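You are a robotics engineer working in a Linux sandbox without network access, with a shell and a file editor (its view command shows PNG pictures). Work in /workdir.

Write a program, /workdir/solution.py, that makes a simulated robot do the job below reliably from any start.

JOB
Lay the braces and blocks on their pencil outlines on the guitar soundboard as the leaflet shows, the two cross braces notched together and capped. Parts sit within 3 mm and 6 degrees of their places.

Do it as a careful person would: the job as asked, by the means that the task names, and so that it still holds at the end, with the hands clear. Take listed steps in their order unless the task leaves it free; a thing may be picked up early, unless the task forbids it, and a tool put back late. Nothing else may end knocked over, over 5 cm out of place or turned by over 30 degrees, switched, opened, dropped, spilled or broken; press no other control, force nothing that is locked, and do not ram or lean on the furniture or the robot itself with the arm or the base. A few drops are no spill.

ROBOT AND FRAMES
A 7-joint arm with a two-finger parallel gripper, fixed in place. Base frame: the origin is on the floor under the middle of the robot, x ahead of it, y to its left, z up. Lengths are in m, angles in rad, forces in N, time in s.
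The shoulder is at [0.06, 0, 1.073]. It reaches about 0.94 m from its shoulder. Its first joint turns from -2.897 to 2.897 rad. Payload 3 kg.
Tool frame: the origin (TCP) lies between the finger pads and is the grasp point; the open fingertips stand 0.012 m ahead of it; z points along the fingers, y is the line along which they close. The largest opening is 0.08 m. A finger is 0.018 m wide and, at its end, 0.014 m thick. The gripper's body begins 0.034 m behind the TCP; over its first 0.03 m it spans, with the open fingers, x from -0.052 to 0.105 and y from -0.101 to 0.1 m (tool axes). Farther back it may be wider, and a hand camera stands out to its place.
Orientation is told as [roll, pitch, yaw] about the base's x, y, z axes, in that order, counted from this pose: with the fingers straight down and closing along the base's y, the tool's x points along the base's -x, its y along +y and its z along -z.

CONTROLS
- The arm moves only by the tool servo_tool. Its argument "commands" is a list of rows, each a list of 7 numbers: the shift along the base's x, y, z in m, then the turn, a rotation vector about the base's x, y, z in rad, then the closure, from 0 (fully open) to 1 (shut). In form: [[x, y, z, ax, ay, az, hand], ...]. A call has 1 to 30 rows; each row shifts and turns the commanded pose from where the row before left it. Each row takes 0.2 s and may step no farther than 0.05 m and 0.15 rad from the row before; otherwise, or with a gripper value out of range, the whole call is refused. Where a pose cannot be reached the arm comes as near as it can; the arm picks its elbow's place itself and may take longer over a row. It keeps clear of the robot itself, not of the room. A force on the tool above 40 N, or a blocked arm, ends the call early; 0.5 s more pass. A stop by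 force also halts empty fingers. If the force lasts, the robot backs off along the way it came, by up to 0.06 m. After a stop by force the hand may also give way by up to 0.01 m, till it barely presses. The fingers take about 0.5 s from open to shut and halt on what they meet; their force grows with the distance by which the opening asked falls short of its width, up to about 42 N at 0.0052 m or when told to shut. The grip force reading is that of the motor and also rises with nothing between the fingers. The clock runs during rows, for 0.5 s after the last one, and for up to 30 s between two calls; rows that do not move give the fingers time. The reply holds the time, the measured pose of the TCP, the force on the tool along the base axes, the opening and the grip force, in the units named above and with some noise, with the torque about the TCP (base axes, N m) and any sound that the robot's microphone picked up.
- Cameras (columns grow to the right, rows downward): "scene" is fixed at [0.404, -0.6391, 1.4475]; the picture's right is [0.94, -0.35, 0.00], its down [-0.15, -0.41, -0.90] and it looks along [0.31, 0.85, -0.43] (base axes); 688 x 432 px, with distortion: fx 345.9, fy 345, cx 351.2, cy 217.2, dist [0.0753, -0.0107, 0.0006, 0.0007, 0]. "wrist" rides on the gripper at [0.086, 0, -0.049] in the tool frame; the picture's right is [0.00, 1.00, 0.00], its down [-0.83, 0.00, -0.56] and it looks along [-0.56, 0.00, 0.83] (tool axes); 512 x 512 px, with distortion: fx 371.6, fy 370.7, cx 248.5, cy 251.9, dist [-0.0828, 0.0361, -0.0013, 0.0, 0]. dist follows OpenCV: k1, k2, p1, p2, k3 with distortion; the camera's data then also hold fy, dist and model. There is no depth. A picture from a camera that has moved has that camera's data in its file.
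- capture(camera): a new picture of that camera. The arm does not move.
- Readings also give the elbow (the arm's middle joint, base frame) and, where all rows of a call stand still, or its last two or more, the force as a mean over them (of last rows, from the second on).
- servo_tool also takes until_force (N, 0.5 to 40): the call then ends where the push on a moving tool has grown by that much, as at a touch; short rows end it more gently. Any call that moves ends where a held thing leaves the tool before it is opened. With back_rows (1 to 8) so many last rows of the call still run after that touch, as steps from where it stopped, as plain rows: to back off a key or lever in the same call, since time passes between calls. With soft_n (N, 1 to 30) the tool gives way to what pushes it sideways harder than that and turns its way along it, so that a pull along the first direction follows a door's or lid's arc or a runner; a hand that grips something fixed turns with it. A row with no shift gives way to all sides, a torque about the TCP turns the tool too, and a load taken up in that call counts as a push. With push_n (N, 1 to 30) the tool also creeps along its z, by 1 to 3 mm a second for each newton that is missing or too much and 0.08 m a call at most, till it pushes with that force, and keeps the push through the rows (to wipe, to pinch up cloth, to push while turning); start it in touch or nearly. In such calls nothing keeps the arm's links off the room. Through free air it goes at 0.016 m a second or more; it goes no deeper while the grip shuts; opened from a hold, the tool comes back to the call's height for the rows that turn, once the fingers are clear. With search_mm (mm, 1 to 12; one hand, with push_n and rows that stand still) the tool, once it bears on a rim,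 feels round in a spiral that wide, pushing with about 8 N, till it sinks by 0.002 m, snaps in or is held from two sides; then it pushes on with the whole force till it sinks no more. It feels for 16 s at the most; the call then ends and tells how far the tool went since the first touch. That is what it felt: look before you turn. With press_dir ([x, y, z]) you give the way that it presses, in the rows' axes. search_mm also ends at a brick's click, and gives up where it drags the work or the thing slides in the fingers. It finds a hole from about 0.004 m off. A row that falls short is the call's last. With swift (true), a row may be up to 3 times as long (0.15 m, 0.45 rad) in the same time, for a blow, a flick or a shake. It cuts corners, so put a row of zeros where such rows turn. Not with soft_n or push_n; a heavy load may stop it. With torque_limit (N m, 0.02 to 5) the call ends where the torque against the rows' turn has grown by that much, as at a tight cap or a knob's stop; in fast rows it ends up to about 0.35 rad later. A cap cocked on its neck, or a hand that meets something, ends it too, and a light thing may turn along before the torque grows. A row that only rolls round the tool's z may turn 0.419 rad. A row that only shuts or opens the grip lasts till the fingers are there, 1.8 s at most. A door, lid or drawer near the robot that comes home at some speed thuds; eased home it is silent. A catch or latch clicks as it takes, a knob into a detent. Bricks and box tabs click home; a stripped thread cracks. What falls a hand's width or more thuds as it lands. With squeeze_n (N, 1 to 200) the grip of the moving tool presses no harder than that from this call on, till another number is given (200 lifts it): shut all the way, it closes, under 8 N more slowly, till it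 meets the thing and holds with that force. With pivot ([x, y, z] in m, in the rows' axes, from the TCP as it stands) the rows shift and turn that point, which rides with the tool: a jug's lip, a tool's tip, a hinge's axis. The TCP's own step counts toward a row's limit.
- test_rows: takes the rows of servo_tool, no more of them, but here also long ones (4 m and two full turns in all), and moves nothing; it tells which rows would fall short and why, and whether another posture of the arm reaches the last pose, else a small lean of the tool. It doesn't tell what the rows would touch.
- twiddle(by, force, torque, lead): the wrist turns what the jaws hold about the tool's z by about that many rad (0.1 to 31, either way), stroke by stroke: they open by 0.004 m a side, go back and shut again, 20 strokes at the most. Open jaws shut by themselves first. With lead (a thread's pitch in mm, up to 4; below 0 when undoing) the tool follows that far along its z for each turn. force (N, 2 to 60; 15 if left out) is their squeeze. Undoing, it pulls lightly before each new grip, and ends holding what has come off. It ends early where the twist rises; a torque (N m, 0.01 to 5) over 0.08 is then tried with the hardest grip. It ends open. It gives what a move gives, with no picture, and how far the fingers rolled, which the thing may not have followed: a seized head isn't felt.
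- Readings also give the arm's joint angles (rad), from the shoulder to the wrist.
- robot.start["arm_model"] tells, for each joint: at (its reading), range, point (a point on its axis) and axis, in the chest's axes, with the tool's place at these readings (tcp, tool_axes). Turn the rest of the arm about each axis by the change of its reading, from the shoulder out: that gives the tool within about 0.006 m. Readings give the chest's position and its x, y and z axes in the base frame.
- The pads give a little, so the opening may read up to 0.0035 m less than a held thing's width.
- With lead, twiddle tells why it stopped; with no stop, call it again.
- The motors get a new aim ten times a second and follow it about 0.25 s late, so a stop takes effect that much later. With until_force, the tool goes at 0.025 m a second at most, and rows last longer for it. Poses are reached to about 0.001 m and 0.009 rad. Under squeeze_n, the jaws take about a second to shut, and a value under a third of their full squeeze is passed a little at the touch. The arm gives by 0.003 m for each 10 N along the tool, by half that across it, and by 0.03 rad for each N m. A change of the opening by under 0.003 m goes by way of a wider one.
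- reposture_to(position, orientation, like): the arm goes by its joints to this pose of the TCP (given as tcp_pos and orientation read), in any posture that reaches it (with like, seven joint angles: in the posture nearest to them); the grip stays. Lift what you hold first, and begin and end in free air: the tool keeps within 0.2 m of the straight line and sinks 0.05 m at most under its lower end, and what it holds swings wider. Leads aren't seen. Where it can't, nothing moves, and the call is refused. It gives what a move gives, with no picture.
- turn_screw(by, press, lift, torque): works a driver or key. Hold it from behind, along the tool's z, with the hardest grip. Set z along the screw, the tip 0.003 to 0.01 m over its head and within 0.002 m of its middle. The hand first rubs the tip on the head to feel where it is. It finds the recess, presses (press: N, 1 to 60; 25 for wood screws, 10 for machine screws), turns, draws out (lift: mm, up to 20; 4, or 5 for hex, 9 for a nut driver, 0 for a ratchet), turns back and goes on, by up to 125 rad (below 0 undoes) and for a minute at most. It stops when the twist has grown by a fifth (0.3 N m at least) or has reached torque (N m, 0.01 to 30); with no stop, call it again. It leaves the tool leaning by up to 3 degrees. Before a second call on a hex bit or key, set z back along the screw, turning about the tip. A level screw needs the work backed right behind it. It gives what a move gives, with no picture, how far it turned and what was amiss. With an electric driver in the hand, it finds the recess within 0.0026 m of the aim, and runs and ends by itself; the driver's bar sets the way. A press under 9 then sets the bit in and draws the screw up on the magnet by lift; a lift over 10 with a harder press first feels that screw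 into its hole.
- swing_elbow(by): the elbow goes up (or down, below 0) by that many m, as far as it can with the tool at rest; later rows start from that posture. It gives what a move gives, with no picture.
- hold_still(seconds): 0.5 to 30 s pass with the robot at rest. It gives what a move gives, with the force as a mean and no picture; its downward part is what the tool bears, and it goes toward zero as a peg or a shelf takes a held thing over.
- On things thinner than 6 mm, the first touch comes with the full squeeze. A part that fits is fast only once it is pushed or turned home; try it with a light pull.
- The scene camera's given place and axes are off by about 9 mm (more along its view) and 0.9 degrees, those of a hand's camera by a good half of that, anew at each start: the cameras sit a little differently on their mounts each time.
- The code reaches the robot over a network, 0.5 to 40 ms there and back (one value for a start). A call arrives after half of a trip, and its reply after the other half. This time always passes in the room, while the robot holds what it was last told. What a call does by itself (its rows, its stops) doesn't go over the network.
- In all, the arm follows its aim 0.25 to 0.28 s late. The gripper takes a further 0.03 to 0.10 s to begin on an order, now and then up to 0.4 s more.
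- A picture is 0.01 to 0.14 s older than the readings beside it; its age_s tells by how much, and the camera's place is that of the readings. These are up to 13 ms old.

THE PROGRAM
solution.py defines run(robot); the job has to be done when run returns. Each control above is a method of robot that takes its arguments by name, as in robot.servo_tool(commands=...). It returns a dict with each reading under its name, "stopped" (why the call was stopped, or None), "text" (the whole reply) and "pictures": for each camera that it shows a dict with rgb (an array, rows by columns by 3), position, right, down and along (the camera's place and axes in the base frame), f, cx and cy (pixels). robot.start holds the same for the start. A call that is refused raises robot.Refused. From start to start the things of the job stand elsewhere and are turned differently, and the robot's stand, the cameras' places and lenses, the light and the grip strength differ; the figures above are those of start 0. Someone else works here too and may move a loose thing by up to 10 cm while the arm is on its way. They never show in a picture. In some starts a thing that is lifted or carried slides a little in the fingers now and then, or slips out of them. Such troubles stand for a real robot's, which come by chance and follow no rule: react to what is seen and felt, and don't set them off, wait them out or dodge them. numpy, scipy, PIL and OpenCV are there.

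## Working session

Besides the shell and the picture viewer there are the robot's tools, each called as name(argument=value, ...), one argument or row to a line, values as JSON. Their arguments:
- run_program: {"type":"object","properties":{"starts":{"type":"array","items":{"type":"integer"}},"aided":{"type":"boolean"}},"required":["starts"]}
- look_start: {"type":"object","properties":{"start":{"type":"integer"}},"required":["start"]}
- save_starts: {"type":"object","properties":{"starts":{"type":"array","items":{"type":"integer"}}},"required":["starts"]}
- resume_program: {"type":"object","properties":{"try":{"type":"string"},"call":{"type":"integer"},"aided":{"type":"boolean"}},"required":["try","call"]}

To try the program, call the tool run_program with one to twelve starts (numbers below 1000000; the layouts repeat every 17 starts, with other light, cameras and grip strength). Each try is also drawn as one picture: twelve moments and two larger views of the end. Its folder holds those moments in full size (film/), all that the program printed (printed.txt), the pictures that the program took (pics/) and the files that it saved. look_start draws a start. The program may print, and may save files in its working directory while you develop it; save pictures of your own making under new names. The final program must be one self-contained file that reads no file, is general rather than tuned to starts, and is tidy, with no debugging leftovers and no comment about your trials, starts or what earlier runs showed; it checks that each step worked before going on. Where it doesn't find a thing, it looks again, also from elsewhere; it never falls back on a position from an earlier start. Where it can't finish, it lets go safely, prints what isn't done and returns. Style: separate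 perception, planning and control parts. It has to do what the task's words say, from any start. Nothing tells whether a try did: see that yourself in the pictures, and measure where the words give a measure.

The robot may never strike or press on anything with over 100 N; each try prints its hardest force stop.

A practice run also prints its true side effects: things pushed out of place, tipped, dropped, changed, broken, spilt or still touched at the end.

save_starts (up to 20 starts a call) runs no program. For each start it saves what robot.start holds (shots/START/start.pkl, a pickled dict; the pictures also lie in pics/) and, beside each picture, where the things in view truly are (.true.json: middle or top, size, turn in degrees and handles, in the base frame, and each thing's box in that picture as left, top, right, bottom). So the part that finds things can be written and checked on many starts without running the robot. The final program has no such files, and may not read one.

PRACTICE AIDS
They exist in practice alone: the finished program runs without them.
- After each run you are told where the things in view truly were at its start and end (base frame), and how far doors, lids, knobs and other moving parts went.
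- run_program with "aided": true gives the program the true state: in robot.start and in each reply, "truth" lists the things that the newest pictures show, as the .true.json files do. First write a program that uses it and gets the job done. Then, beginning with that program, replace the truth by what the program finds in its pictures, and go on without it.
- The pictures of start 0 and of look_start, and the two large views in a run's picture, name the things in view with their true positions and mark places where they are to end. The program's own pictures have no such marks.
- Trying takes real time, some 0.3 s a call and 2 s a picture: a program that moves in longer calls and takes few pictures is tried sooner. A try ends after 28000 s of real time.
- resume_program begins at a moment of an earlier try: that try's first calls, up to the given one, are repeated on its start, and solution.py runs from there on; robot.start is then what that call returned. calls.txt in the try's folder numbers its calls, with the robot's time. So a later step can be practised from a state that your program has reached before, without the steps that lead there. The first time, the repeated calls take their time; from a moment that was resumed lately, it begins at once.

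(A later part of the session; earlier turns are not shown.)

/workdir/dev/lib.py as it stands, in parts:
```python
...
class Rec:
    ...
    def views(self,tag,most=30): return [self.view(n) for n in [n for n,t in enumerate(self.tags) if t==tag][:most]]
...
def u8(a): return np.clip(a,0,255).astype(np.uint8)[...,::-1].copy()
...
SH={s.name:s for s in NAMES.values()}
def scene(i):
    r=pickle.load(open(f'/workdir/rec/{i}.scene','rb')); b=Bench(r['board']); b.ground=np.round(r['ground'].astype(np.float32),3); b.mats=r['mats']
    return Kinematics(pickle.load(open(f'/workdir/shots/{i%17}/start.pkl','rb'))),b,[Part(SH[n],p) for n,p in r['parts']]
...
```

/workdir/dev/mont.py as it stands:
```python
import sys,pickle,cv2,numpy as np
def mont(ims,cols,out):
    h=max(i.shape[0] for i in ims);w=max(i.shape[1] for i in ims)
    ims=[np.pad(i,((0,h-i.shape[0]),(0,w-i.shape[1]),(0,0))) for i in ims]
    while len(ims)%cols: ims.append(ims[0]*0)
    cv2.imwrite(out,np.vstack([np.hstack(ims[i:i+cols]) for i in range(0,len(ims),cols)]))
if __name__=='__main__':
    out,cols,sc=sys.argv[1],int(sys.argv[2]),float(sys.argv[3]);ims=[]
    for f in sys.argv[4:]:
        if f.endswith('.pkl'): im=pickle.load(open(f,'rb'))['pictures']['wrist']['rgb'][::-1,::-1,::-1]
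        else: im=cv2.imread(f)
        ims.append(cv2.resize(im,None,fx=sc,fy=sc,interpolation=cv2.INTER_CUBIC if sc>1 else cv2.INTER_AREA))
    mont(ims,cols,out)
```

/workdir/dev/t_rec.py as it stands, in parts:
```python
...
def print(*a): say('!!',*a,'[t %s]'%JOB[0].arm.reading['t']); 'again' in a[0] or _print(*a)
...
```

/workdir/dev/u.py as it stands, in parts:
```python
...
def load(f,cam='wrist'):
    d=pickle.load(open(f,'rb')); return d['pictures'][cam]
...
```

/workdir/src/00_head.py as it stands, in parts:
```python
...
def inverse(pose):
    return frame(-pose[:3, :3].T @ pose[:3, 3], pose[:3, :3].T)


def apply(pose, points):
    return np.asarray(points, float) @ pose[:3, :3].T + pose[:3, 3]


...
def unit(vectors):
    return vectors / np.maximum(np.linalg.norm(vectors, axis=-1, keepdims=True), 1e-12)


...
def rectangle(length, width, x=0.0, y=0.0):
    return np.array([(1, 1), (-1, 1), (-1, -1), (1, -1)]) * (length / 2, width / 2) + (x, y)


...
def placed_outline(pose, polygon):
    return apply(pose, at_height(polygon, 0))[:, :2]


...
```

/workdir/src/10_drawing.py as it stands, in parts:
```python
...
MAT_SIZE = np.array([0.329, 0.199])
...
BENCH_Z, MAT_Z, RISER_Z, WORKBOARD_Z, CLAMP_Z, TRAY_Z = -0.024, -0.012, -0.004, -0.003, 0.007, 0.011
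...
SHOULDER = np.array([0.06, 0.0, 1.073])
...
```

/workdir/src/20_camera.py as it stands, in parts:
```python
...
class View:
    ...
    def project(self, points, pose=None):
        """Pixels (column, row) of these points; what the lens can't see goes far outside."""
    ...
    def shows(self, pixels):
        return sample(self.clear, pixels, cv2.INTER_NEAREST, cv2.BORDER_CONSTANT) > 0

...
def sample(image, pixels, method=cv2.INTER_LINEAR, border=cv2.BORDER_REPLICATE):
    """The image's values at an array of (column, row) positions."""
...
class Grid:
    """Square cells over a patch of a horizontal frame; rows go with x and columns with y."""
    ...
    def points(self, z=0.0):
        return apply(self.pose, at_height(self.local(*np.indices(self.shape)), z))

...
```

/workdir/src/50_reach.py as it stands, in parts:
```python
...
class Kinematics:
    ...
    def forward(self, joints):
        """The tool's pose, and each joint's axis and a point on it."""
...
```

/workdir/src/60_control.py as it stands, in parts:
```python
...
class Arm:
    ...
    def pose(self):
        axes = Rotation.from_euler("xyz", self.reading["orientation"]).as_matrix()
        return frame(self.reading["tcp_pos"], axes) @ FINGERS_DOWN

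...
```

View /tmp/z.png

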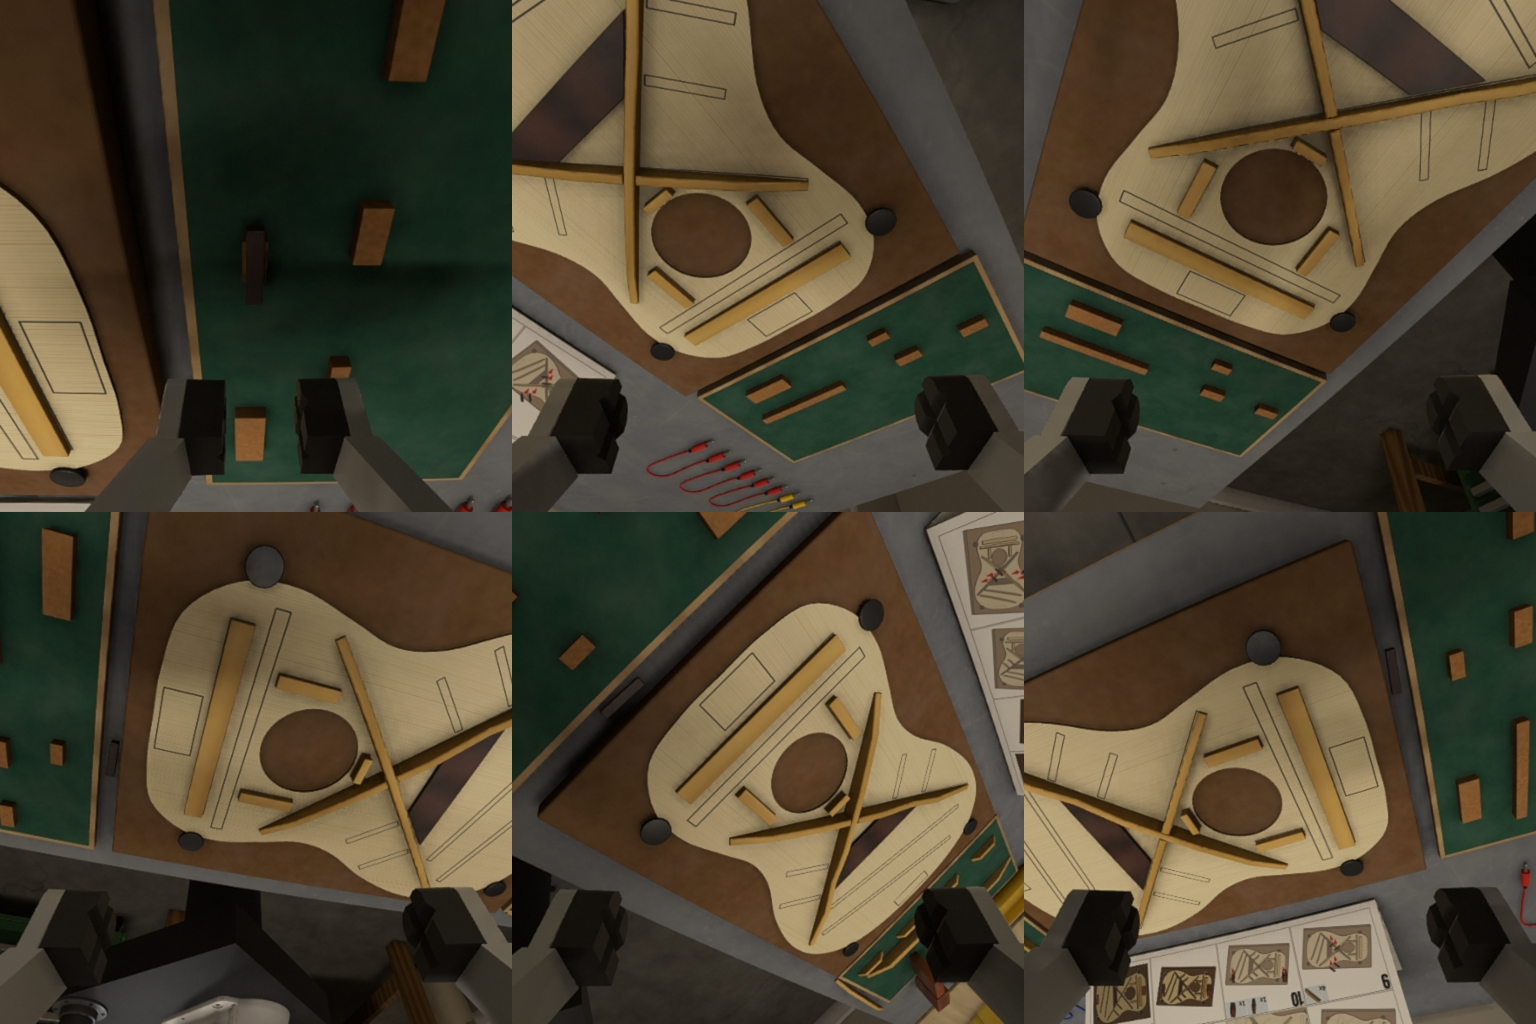

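```bash
cd /workdir && cat > /tmp/a.py <<'E'
import sys; sys.path.insert(0,'/workdir/dev')
from lib import *
for i in (17,1,102,103,21,5,23,24,8,109,10,28,12,13,14,32,16):
    k,b,parts=scene(i)
    out=[]
    for m in sorted(b.mats,key=lambda m:m[1,3]):
        c=placed_outline(m,rectangle(*MAT_SIZE))*1e3
        inner=c[np.argsort(np.abs(c[:,1]))[:2]]
        out.append('x %.0f..%.0f gap %s'%(c[:,0].min(),c[:,0].max(),(np.abs(inner[:,1])-(212 if m[1,3]>0 else 230)).round(0)))
    print(i%17,out,'robot',(apply(inverse(b.board),SHOULDER)[:2]*1e3).round(0))
E
python3 /tmp/a.py; cat dev/pg.py; grep -n "cap" runs/013_start0/log.txt | cut -c1-150 | head -20
```

```text
0 ['x -162..167 gap [23. 23.]', 'x -159..175 gap [19. 26.]'] robot [-543.   68.]
1 ['x -162..167 gap [23. 23.]', 'x -164..165 gap [26. 26.]'] robot [-425.   61.]
0 ['x -162..167 gap [23. 23.]', 'x -158..170 gap [24. 25.]'] robot [-543.   19.]
1 ['x -162..167 gap [23. 23.]', 'x -163..166 gap [24. 25.]'] robot [-492.  -31.]
4 ['x -162..168 gap [23. 23.]', 'x -159..178 gap [20. 34.]'] robot [-475.  -88.]
5 ['x -162..167 gap [24. 24.]', 'x -163..166 gap [25. 25.]'] robot [-375.   62.]
6 ['x -162..167 gap [23. 23.]', 'x -174..177 gap [22. 61.]'] robot [-425.   12.]
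7 ['x -162..167 gap [23. 23.]', 'x -163..166 gap [26. 26.]'] robot [-543.   19.]
8 ['x -162..168 gap [23. 23.]', 'x -148..191 gap [31. 49.]'] robot [-525.  -89.]
7 ['x -162..167 gap [23. 23.]', 'x -170..160 gap [20. 22.]'] robot [-543.  -31.]
10 ['x -162..167 gap [23. 23.]', 'x -176..154 gap [29. 31.]'] robot [-475.  -89.]
11 ['x -162..167 gap [23. 23.]', 'x -185..153 gap [24. 39.]'] robot [-543.  -31.]
12 ['x -162..167 gap [23. 23.]', 'x -174..162 gap [33. 46.]'] robot [-475.  -39.]
13 ['x -162..167 gap [23. 23.]', 'x -157..199 gap [ 64. 114.]'] robot [-543.  -31.]
14 ['x -162..167 gap [24. 24.]', 'x -180..153 gap [18. 24.]'] robot [-443.   19.]
15 ['x -163..166 gap [23. 23.]', 'x -141..188 gap [18. 19.]'] robot [-543.   20.]
16 ['x -162..167 gap [23. 23.]', 'x -162..167 gap [26. 26.]'] robot [-425.  -88.]
exec(open('dev/lib.py').read())
for i in map(int,sys.argv[1:]):
    kin,b,parts=scene(i); laid=[]
    for shape,place in PLACES:
        goal=b.board@place
        for k in range(5):
            c=[p for p in parts if p.shape is shape and p not in laid]
            if not c: break
            p=min(c,key=lambda p:np.linalg.norm(p.middle-goal[:3,3])); t=time.time()
            g=plan_move(kin,b,parts,[q for q in parts if q not in laid],p,goal)
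            if isinstance(g,Roll): print(i,'ROLL',desc(p,b),'%.1fs'%(time.time()-t)); p.pose=g.goal; continue
            direct=g and g.part is p and lies_at(Part(shape,g.goal),goal,0.001)
            if not direct or g.cost>2.5: print(i,shape.name,'None '+desc(p,b) if not g else '%s %s hold %s lean %.0f/%.0f w %.0f cost %.1f'%('DIRECT' if direct else 'park '+g.part.shape.name,(apply(inverse(b.board),g.goal[:3,3])*1e3).round(),(g.hold[:3,3]*1e3).round(1),*(np.degrees(np.arccos(np.clip(-(q@g.hold)[2,2],-1,1))) for q in (g.part.pose,g.goal)),g.width*1e3,g.cost),'%.1fs'%(time.time()-t),flush=True)
            if not g: p.pose=goal; laid.append(p); break
            g.part.pose=g.goal
            if direct: laid.append(p); break
78:PLACE 7 lap cap
79:  examined lap cap [-43.5 266.8  -1.5] yaw 178.8 tilt 0.0 fit 0.70 err [-0.2 -0.3  0.5] 0 t 588.1 pic 84
80:  take lap cap [-0.  0. 13.] lean 0/0 open 0.019 cost 0.2 to [ 0. -0. 15.]
84:    in hand hover rosewood lap cap [-0.2  0.1 -0.3] tilt 0 w 6.2
87:PLACE 7 lap cap
88:  examined lap cap [-0.3 -0.2 17.5] yaw 138.1 tilt 0.0 fit 0.55 err [-0.1  0.   0.5] 0 t 630.0 pic 89
223:search_near ['lap cap [ 26.6 279.9   5.1] yaw 65.0 tilt 18.8']
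224:Trying again: the lap cap isn't where it was seen.
246:PLACE 7 lap cap
248:search_near ['lap cap [-300.5  -80.3   -6.1] yaw -141.1 tilt 14.0']
249:Trying again: the lap cap isn't where it was seen.
250:PLACE 7 lap cap
252:PLACE 7 lap cap
254:PLACE 7 lap cap
256:PLACE 7 lap cap
258:PLACE 7 lap cap
260:PLACE 7 lap cap
262:PLACE 7 lap cap
264:PLACE 7 lap cap
266:PLACE 7 lap cap
```

```bash
cd /workdir && cat > /tmp/a.py <<'E'
import sys; sys.path.insert(0,'/workdir/dev')
from lib import *
R=Rec('runs/013_start1')
ims=[u8(R.log[n]['pic']['rgb']) for n in (131,132,133,41,42,43)]
cv2.imwrite('/tmp/z.png',np.vstack([np.hstack(ims[:3]),np.hstack(ims[3:])]))
E
python3 /tmp/a.py
```

```text
(no output)
```

View /tmp/z.png

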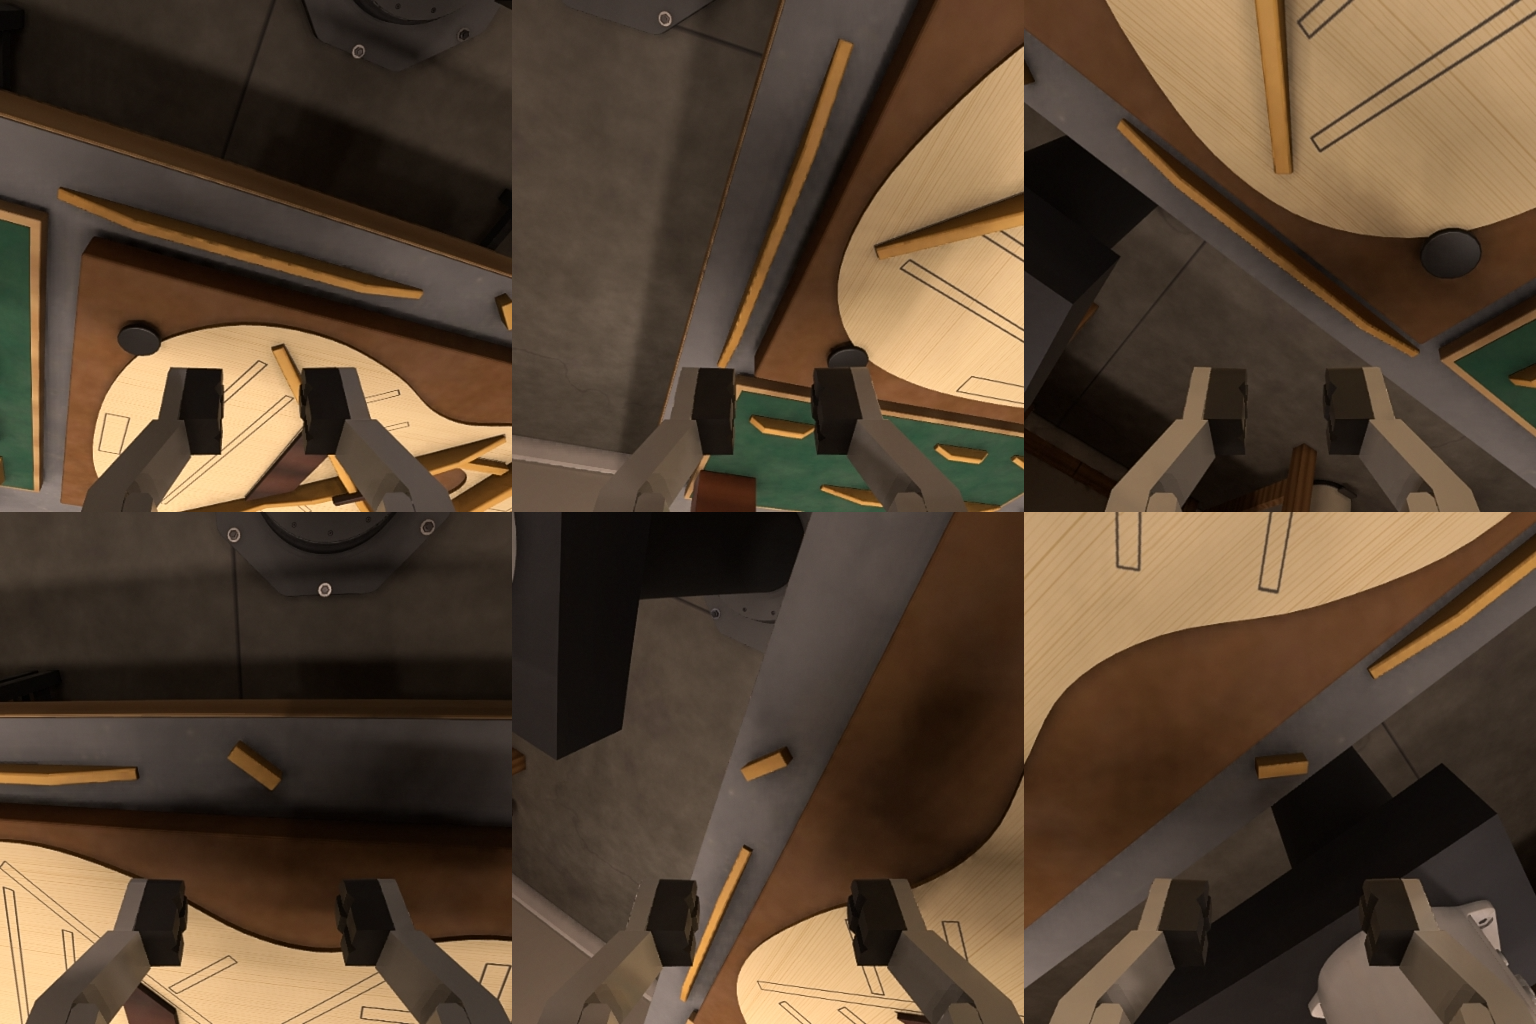

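```bash
cd /workdir && cat > dev/trace.py <<'E'
import sys,pickle,numpy as np
np.set_printoptions(suppress=True,linewidth=170,precision=1)
# prints true moves of parts that lie on the soundboard and are not in the hand
for f in sys.argv[1:]:
    r=pickle.load(open(f+'/rec.pkl','rb')); B=np.linalg.inv(r['board']); last=[]
    for n,l in enumerate(r['log']):
        for t in l['truth'] or []:
            if 'centre' not in t or 'yaw' not in t: continue
            p=(B@[*t['centre'],1])[:3]*1e3
            if not(abs(p[0])<150 and -215<p[1]<200 and 0<p[2]<32): continue
            if l['tag'].startswith('take') and np.linalg.norm(np.array(t['centre'])[:2]-l['tool'][:2,3])<0.03 and l['tool'][2,3]-t['centre'][2]<0.03: continue
            k=next((k for k in last if k[0]==t['name'] and np.linalg.norm(k[1]-p)<15),None)
            if k is None: last.append([t['name'],p,t['yaw'],n]); continue
            if np.linalg.norm(k[1]-p)>1.5 or abs((k[2]-t['yaw']+90)%180-90)>1.5:
                takes=[m['tag'] for m in r['log'][k[3]:n+1] if m['tag'].startswith('take')]
                tool=[m['tool'] for m in r['log'][k[3]:n+1] if m['tag'].startswith('take')]
                print(f[-7:],t['name'],'pics',k[3],n,k[1],'->',p-k[1],'yaw',t['yaw']-k[2],'tilt',t['tilt'],'hand at',(B@tool[-1])[:3,3]*1e3 if tool else None)
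            k[1:]=p,t['yaw'],n
E
python3 dev/trace.py runs/013_start{0,1,2,3,5,6,7,8,9,11,13,15} | cut -c1-190
```

```text
_start0 rosewood bridge plate pics 77 78 [  1.3 -54.    2. ] -> [ 0.  -4.2  0. ] yaw 2.0 tilt 0 hand at [-20.8 -18.2  44.4]
_start0 rosewood bridge plate pics 178 180 [  1.3 -58.3   2. ] -> [-1.4  4.2  0. ] yaw -2.0 tilt 0 hand at [ -4.  -54.3  39.8]
_start0 rosewood bridge plate pics 206 207 [ -0.1 -54.    2. ] -> [ 2.8 -1.4  0. ] yaw 0.0 tilt 0 hand at [-20.1 -18.4  43.8]
_start0 rosewood bridge plate pics 249 251 [  2.7 -55.5   2. ] -> [-2.8  1.4  0. ] yaw 0.0 tilt 0 hand at [  0.8 -57.4  41.1]
_start3 rosewood bridge plate pics 197 198 [  0.5 -53.7   2.1] -> [ 2.1 -2.1  0. ] yaw 1.0 tilt 0 hand at [  34.4 -427.9   35.4]
_start3 lower cross brace pics 202 204 [ 21.6 -21.1   7.1] -> [-1.4  2.8  0. ] yaw 0.0 tilt 0 hand at [ 22.2 -22.5  45.4]
_start3 upper cross brace pics 197 223 [-20.1 -20.5   7.1] -> [-1.4  2.8  0. ] yaw 0.0 tilt 0 hand at [-22.7 -19.3  44.8]
_start3 rosewood lap cap pics 189 231 [ 1.  -2.1 17.1] -> [-2.1  2.1  0. ] yaw 0.0 tilt 0 hand at [-0.4  1.  56.3]
_start3 rosewood bridge plate pics 257 258 [  2.6 -55.8   2.1] -> [-2.1 -2.1  0. ] yaw -3.0 tilt 0 hand at [ 28.1 410.7  34. ]
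_start3 rosewood bridge plate pics 262 264 [  0.5 -57.9   2.1] -> [-0.7  3.5  0. ] yaw 2.0 tilt 0 hand at [  1.8 -56.   41.4]
_start3 upper cross brace pics 257 294 [-21.5 -17.7   7.1] -> [ 1.4 -2.8  4. ] yaw 3.0 tilt 6 hand at [ 16.  -23.5  44.8]
_start3 rosewood lap cap pics 257 294 [-1.1  0.  17.1] -> [-7.1 -5.7  3. ] yaw 10.0 tilt 6 hand at [ 16.  -23.5  44.8]
_start3 upper cross brace pics 356 358 [-20.1 -20.5  11.1] -> [-0.7  2.1 -4. ] yaw -3.0 tilt 0 hand at [-20.8 -18.9  45.8]
_start3 rosewood lap cap pics 351 366 [-8.1 -5.6 20.1] -> [ 7.8  6.4 -3. ] yaw -10.0 tilt 0 hand at [-0.7 -0.2 57.5]
_start9 finger brace pics 134 136 [ 98.2 -45.7   4.6] -> [-0.7 -2.1  0. ] yaw 0.0 tilt 0 hand at [ 99.  -45.6  43.4]
start11 rosewood lap cap pics 89 91 [-1.  -2.  17.2] -> [1.4 1.4 0. ] yaw 0.0 tilt 0 hand at [-0.4 -1.6 52.8]
```

```bash
cd /workdir && cat > dev/ortho.py <<'E'
import sys; sys.path.insert(0,'/workdir/dev')
from lib import *
def ortho(R,z=BENCH_Z,cell=0.002):
    g=Grid(R.board,(-0.3,0.45),(-0.8,0.8),cell); pts=g.points()+(0,0,z)
    best=np.full(g.shape,-1.0); out=np.zeros(g.shape+(3,),np.uint8)
    for v in R.views('survey'):
        px=v.project(pts); w=v.shows(px)*unit(v.pose[:3,3]-pts)[...,2]-(~v.shows(px))*2
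        im=sample(v.rgb,px); m=w>best; out[m]=im[m]; best=np.maximum(best,w)
    return u8(out*1.2)[::-1,::-1]
if __name__=='__main__':
    ims=[ortho(Rec(a)) for a in sys.argv[1:]]
    cv2.imwrite('/tmp/z.png',np.vstack([np.hstack(ims[i:i+2]) for i in range(0,len(ims),2)]))
E
python3 dev/ortho.py 17 23 24 12 13 32
```

```text
(no output)
```

View /tmp/z.png

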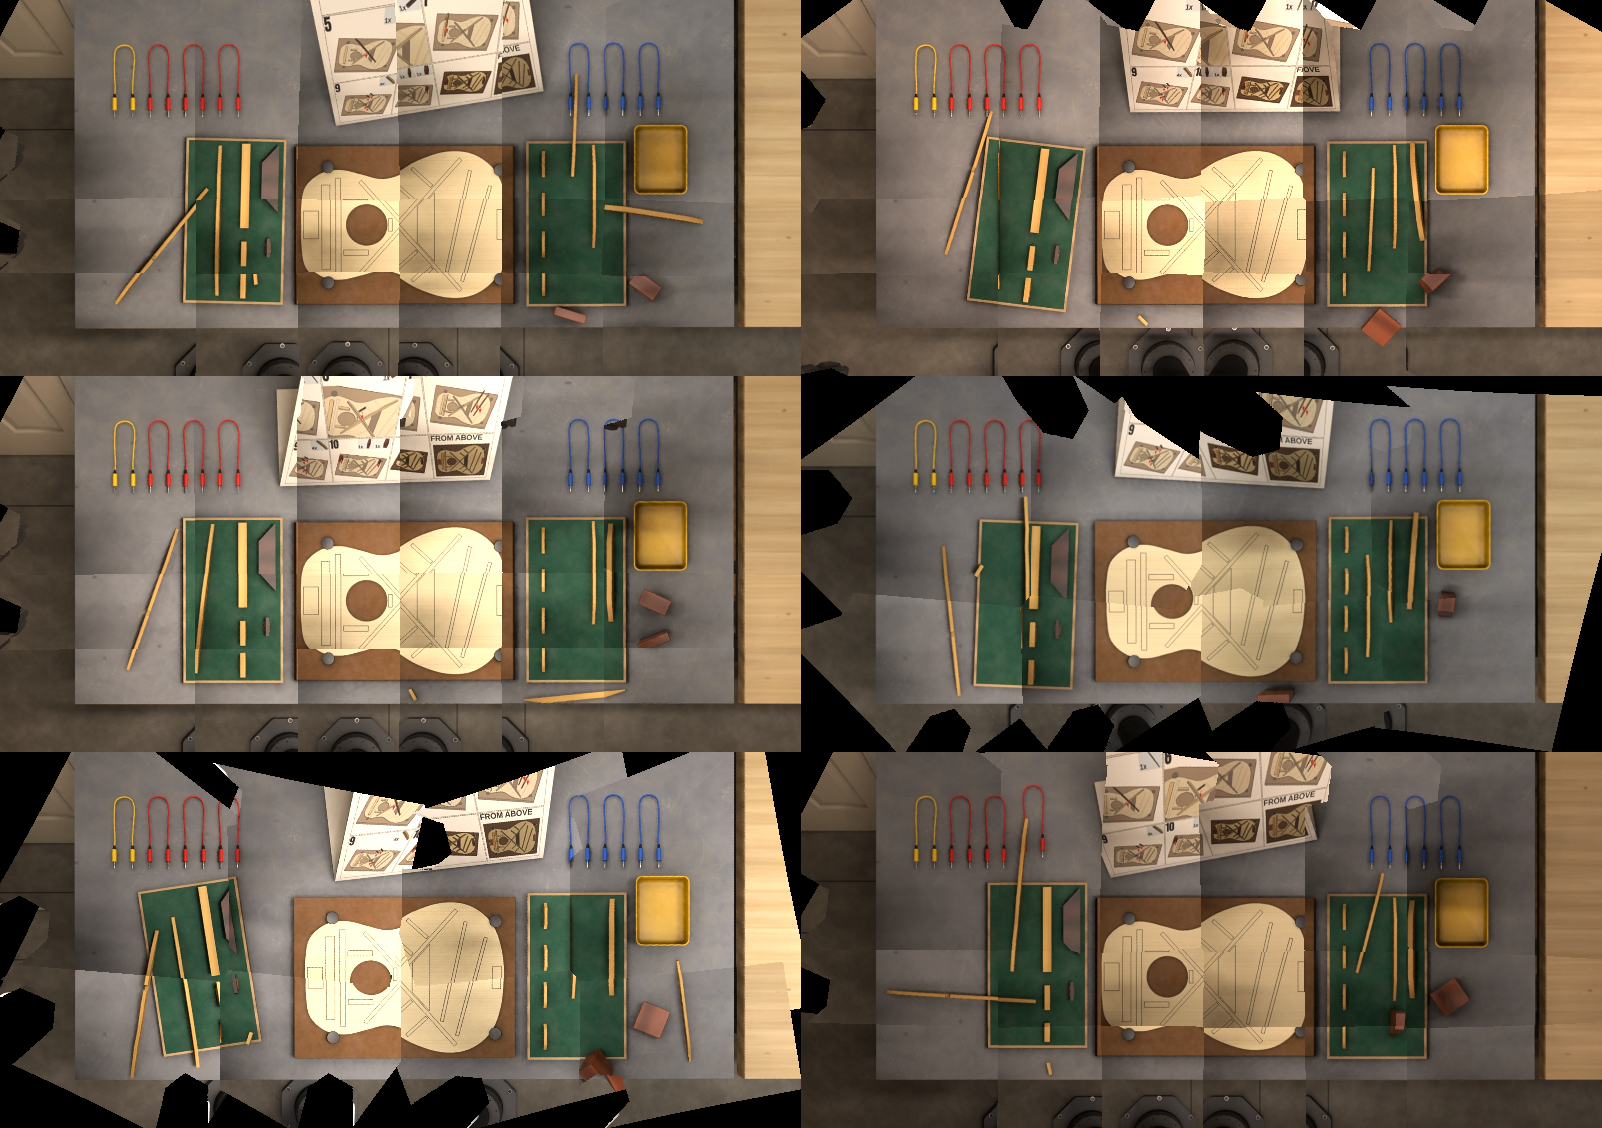

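```bash
cd /workdir && cp -r src src_bak2 && cat > /tmp/a.py <<'E'
import sys; sys.path.insert(0,'/workdir/dev')
from lib import *
k,b,parts=scene(1)
for j4 in (2.8,2.9,2.95,2.98,3.0,3.02,3.037):
    t,ax,pts=k.forward(np.array([0,0,0,j4,0,0.4,0.]))
    print(j4,np.linalg.norm(pts[5]-SHOULDER), np.linalg.norm(np.cross(pts[5]-t[:3,3],t[:3,2])), (t[:3,3]-pts[5])@t[:3,2])
for s in SH.values(): print(s.name,[ (st[2,:3].astype(int).tolist()) for st in s.stances])
E
python3 /tmp/a.py; cat dev/t_near.py | head -30
```

```text
2.8 0.28942901294420237 0.0880158595952128 0.20701199999999992
2.9 0.2571455192422961 0.08801585959521259 0.20701200000000003
2.95 0.24087576701007987 0.08801585959521283 0.20701200000000008
2.98 0.2310883661071808 0.08801585959521259 0.20701200000000014
3.0 0.22455701114263477 0.08801585959521295 0.20701200000000014
3.02 0.21802317680988326 0.08801585959521256 0.20701200000000047
3.037 0.2124693327504169 0.08801585959521287 0.2070120000000002
bridge plate [[0, 0, 1], [0, 0, 1]]
wide flat brace [[0, 0, 1], [0, 1, 0]]
soundhole strip [[0, 0, 1], [0, 1, 0]]
short soundhole block [[0, 0, 1], [0, 1, 0], [-1, 0, 0]]
lower cross brace [[0, 0, 1], [0, 0, 1], [0, 1, 0], [0, -1, 0], [0, 1, 0], [0, -1, 0], [0, 0, -1], [0, 0, -1]]
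upper cross brace [[0, 0, 1], [0, 0, 1], [0, 1, 0], [0, -1, 0], [0, 1, 0], [0, -1, 0], [0, 0, -1], [0, 0, -1]]
lap cap [[0, 0, 1], [0, 1, 0]]
thick upper bar [[0, 0, 1], [0, 1, 0], [0, -1, 0], [0, 0, -1]]
long tone bar [[0, 0, 1], [0, 1, 0], [0, -1, 0], [0, 0, -1]]
neck block [[0, 0, 1], [0, 1, 0], [-1, 0, 0]]
tail block [[0, 0, 1], [0, 1, 0]]
finger brace [[0, 0, 1], [0, 1, 0], [0, -1, 0], [0, 0, -1]]
def run(robot):
    arm=Arm(robot); k=arm.kinematics
    np.set_printoptions(suppress=True,precision=3,linewidth=160)
    arm.travel([shift(z=0.1)@arm.aim, tool_pose((0.42,0.15,0.9),0.4)])
    for head in (0.4,1.9,-1.1):
      for r,z in ((0.32,0.84),(0.28,0.82),(0.26,0.81),(0.26,0.78),(0.24,0.78),(0.24,0.82),(0.22,0.78),(0.34,0.85)):
        g=tool_pose((0.06+r*np.cos(0.42),r*np.sin(0.42),z),head)
        st=arm.follow([g],0.02); e=arm.error(g)
        print(head,r,z,st,e[0]*1e3,np.degrees(e[1]).round(1),np.array(arm.reading['joint angles']).round(2),k.solve(g) is not None)
```

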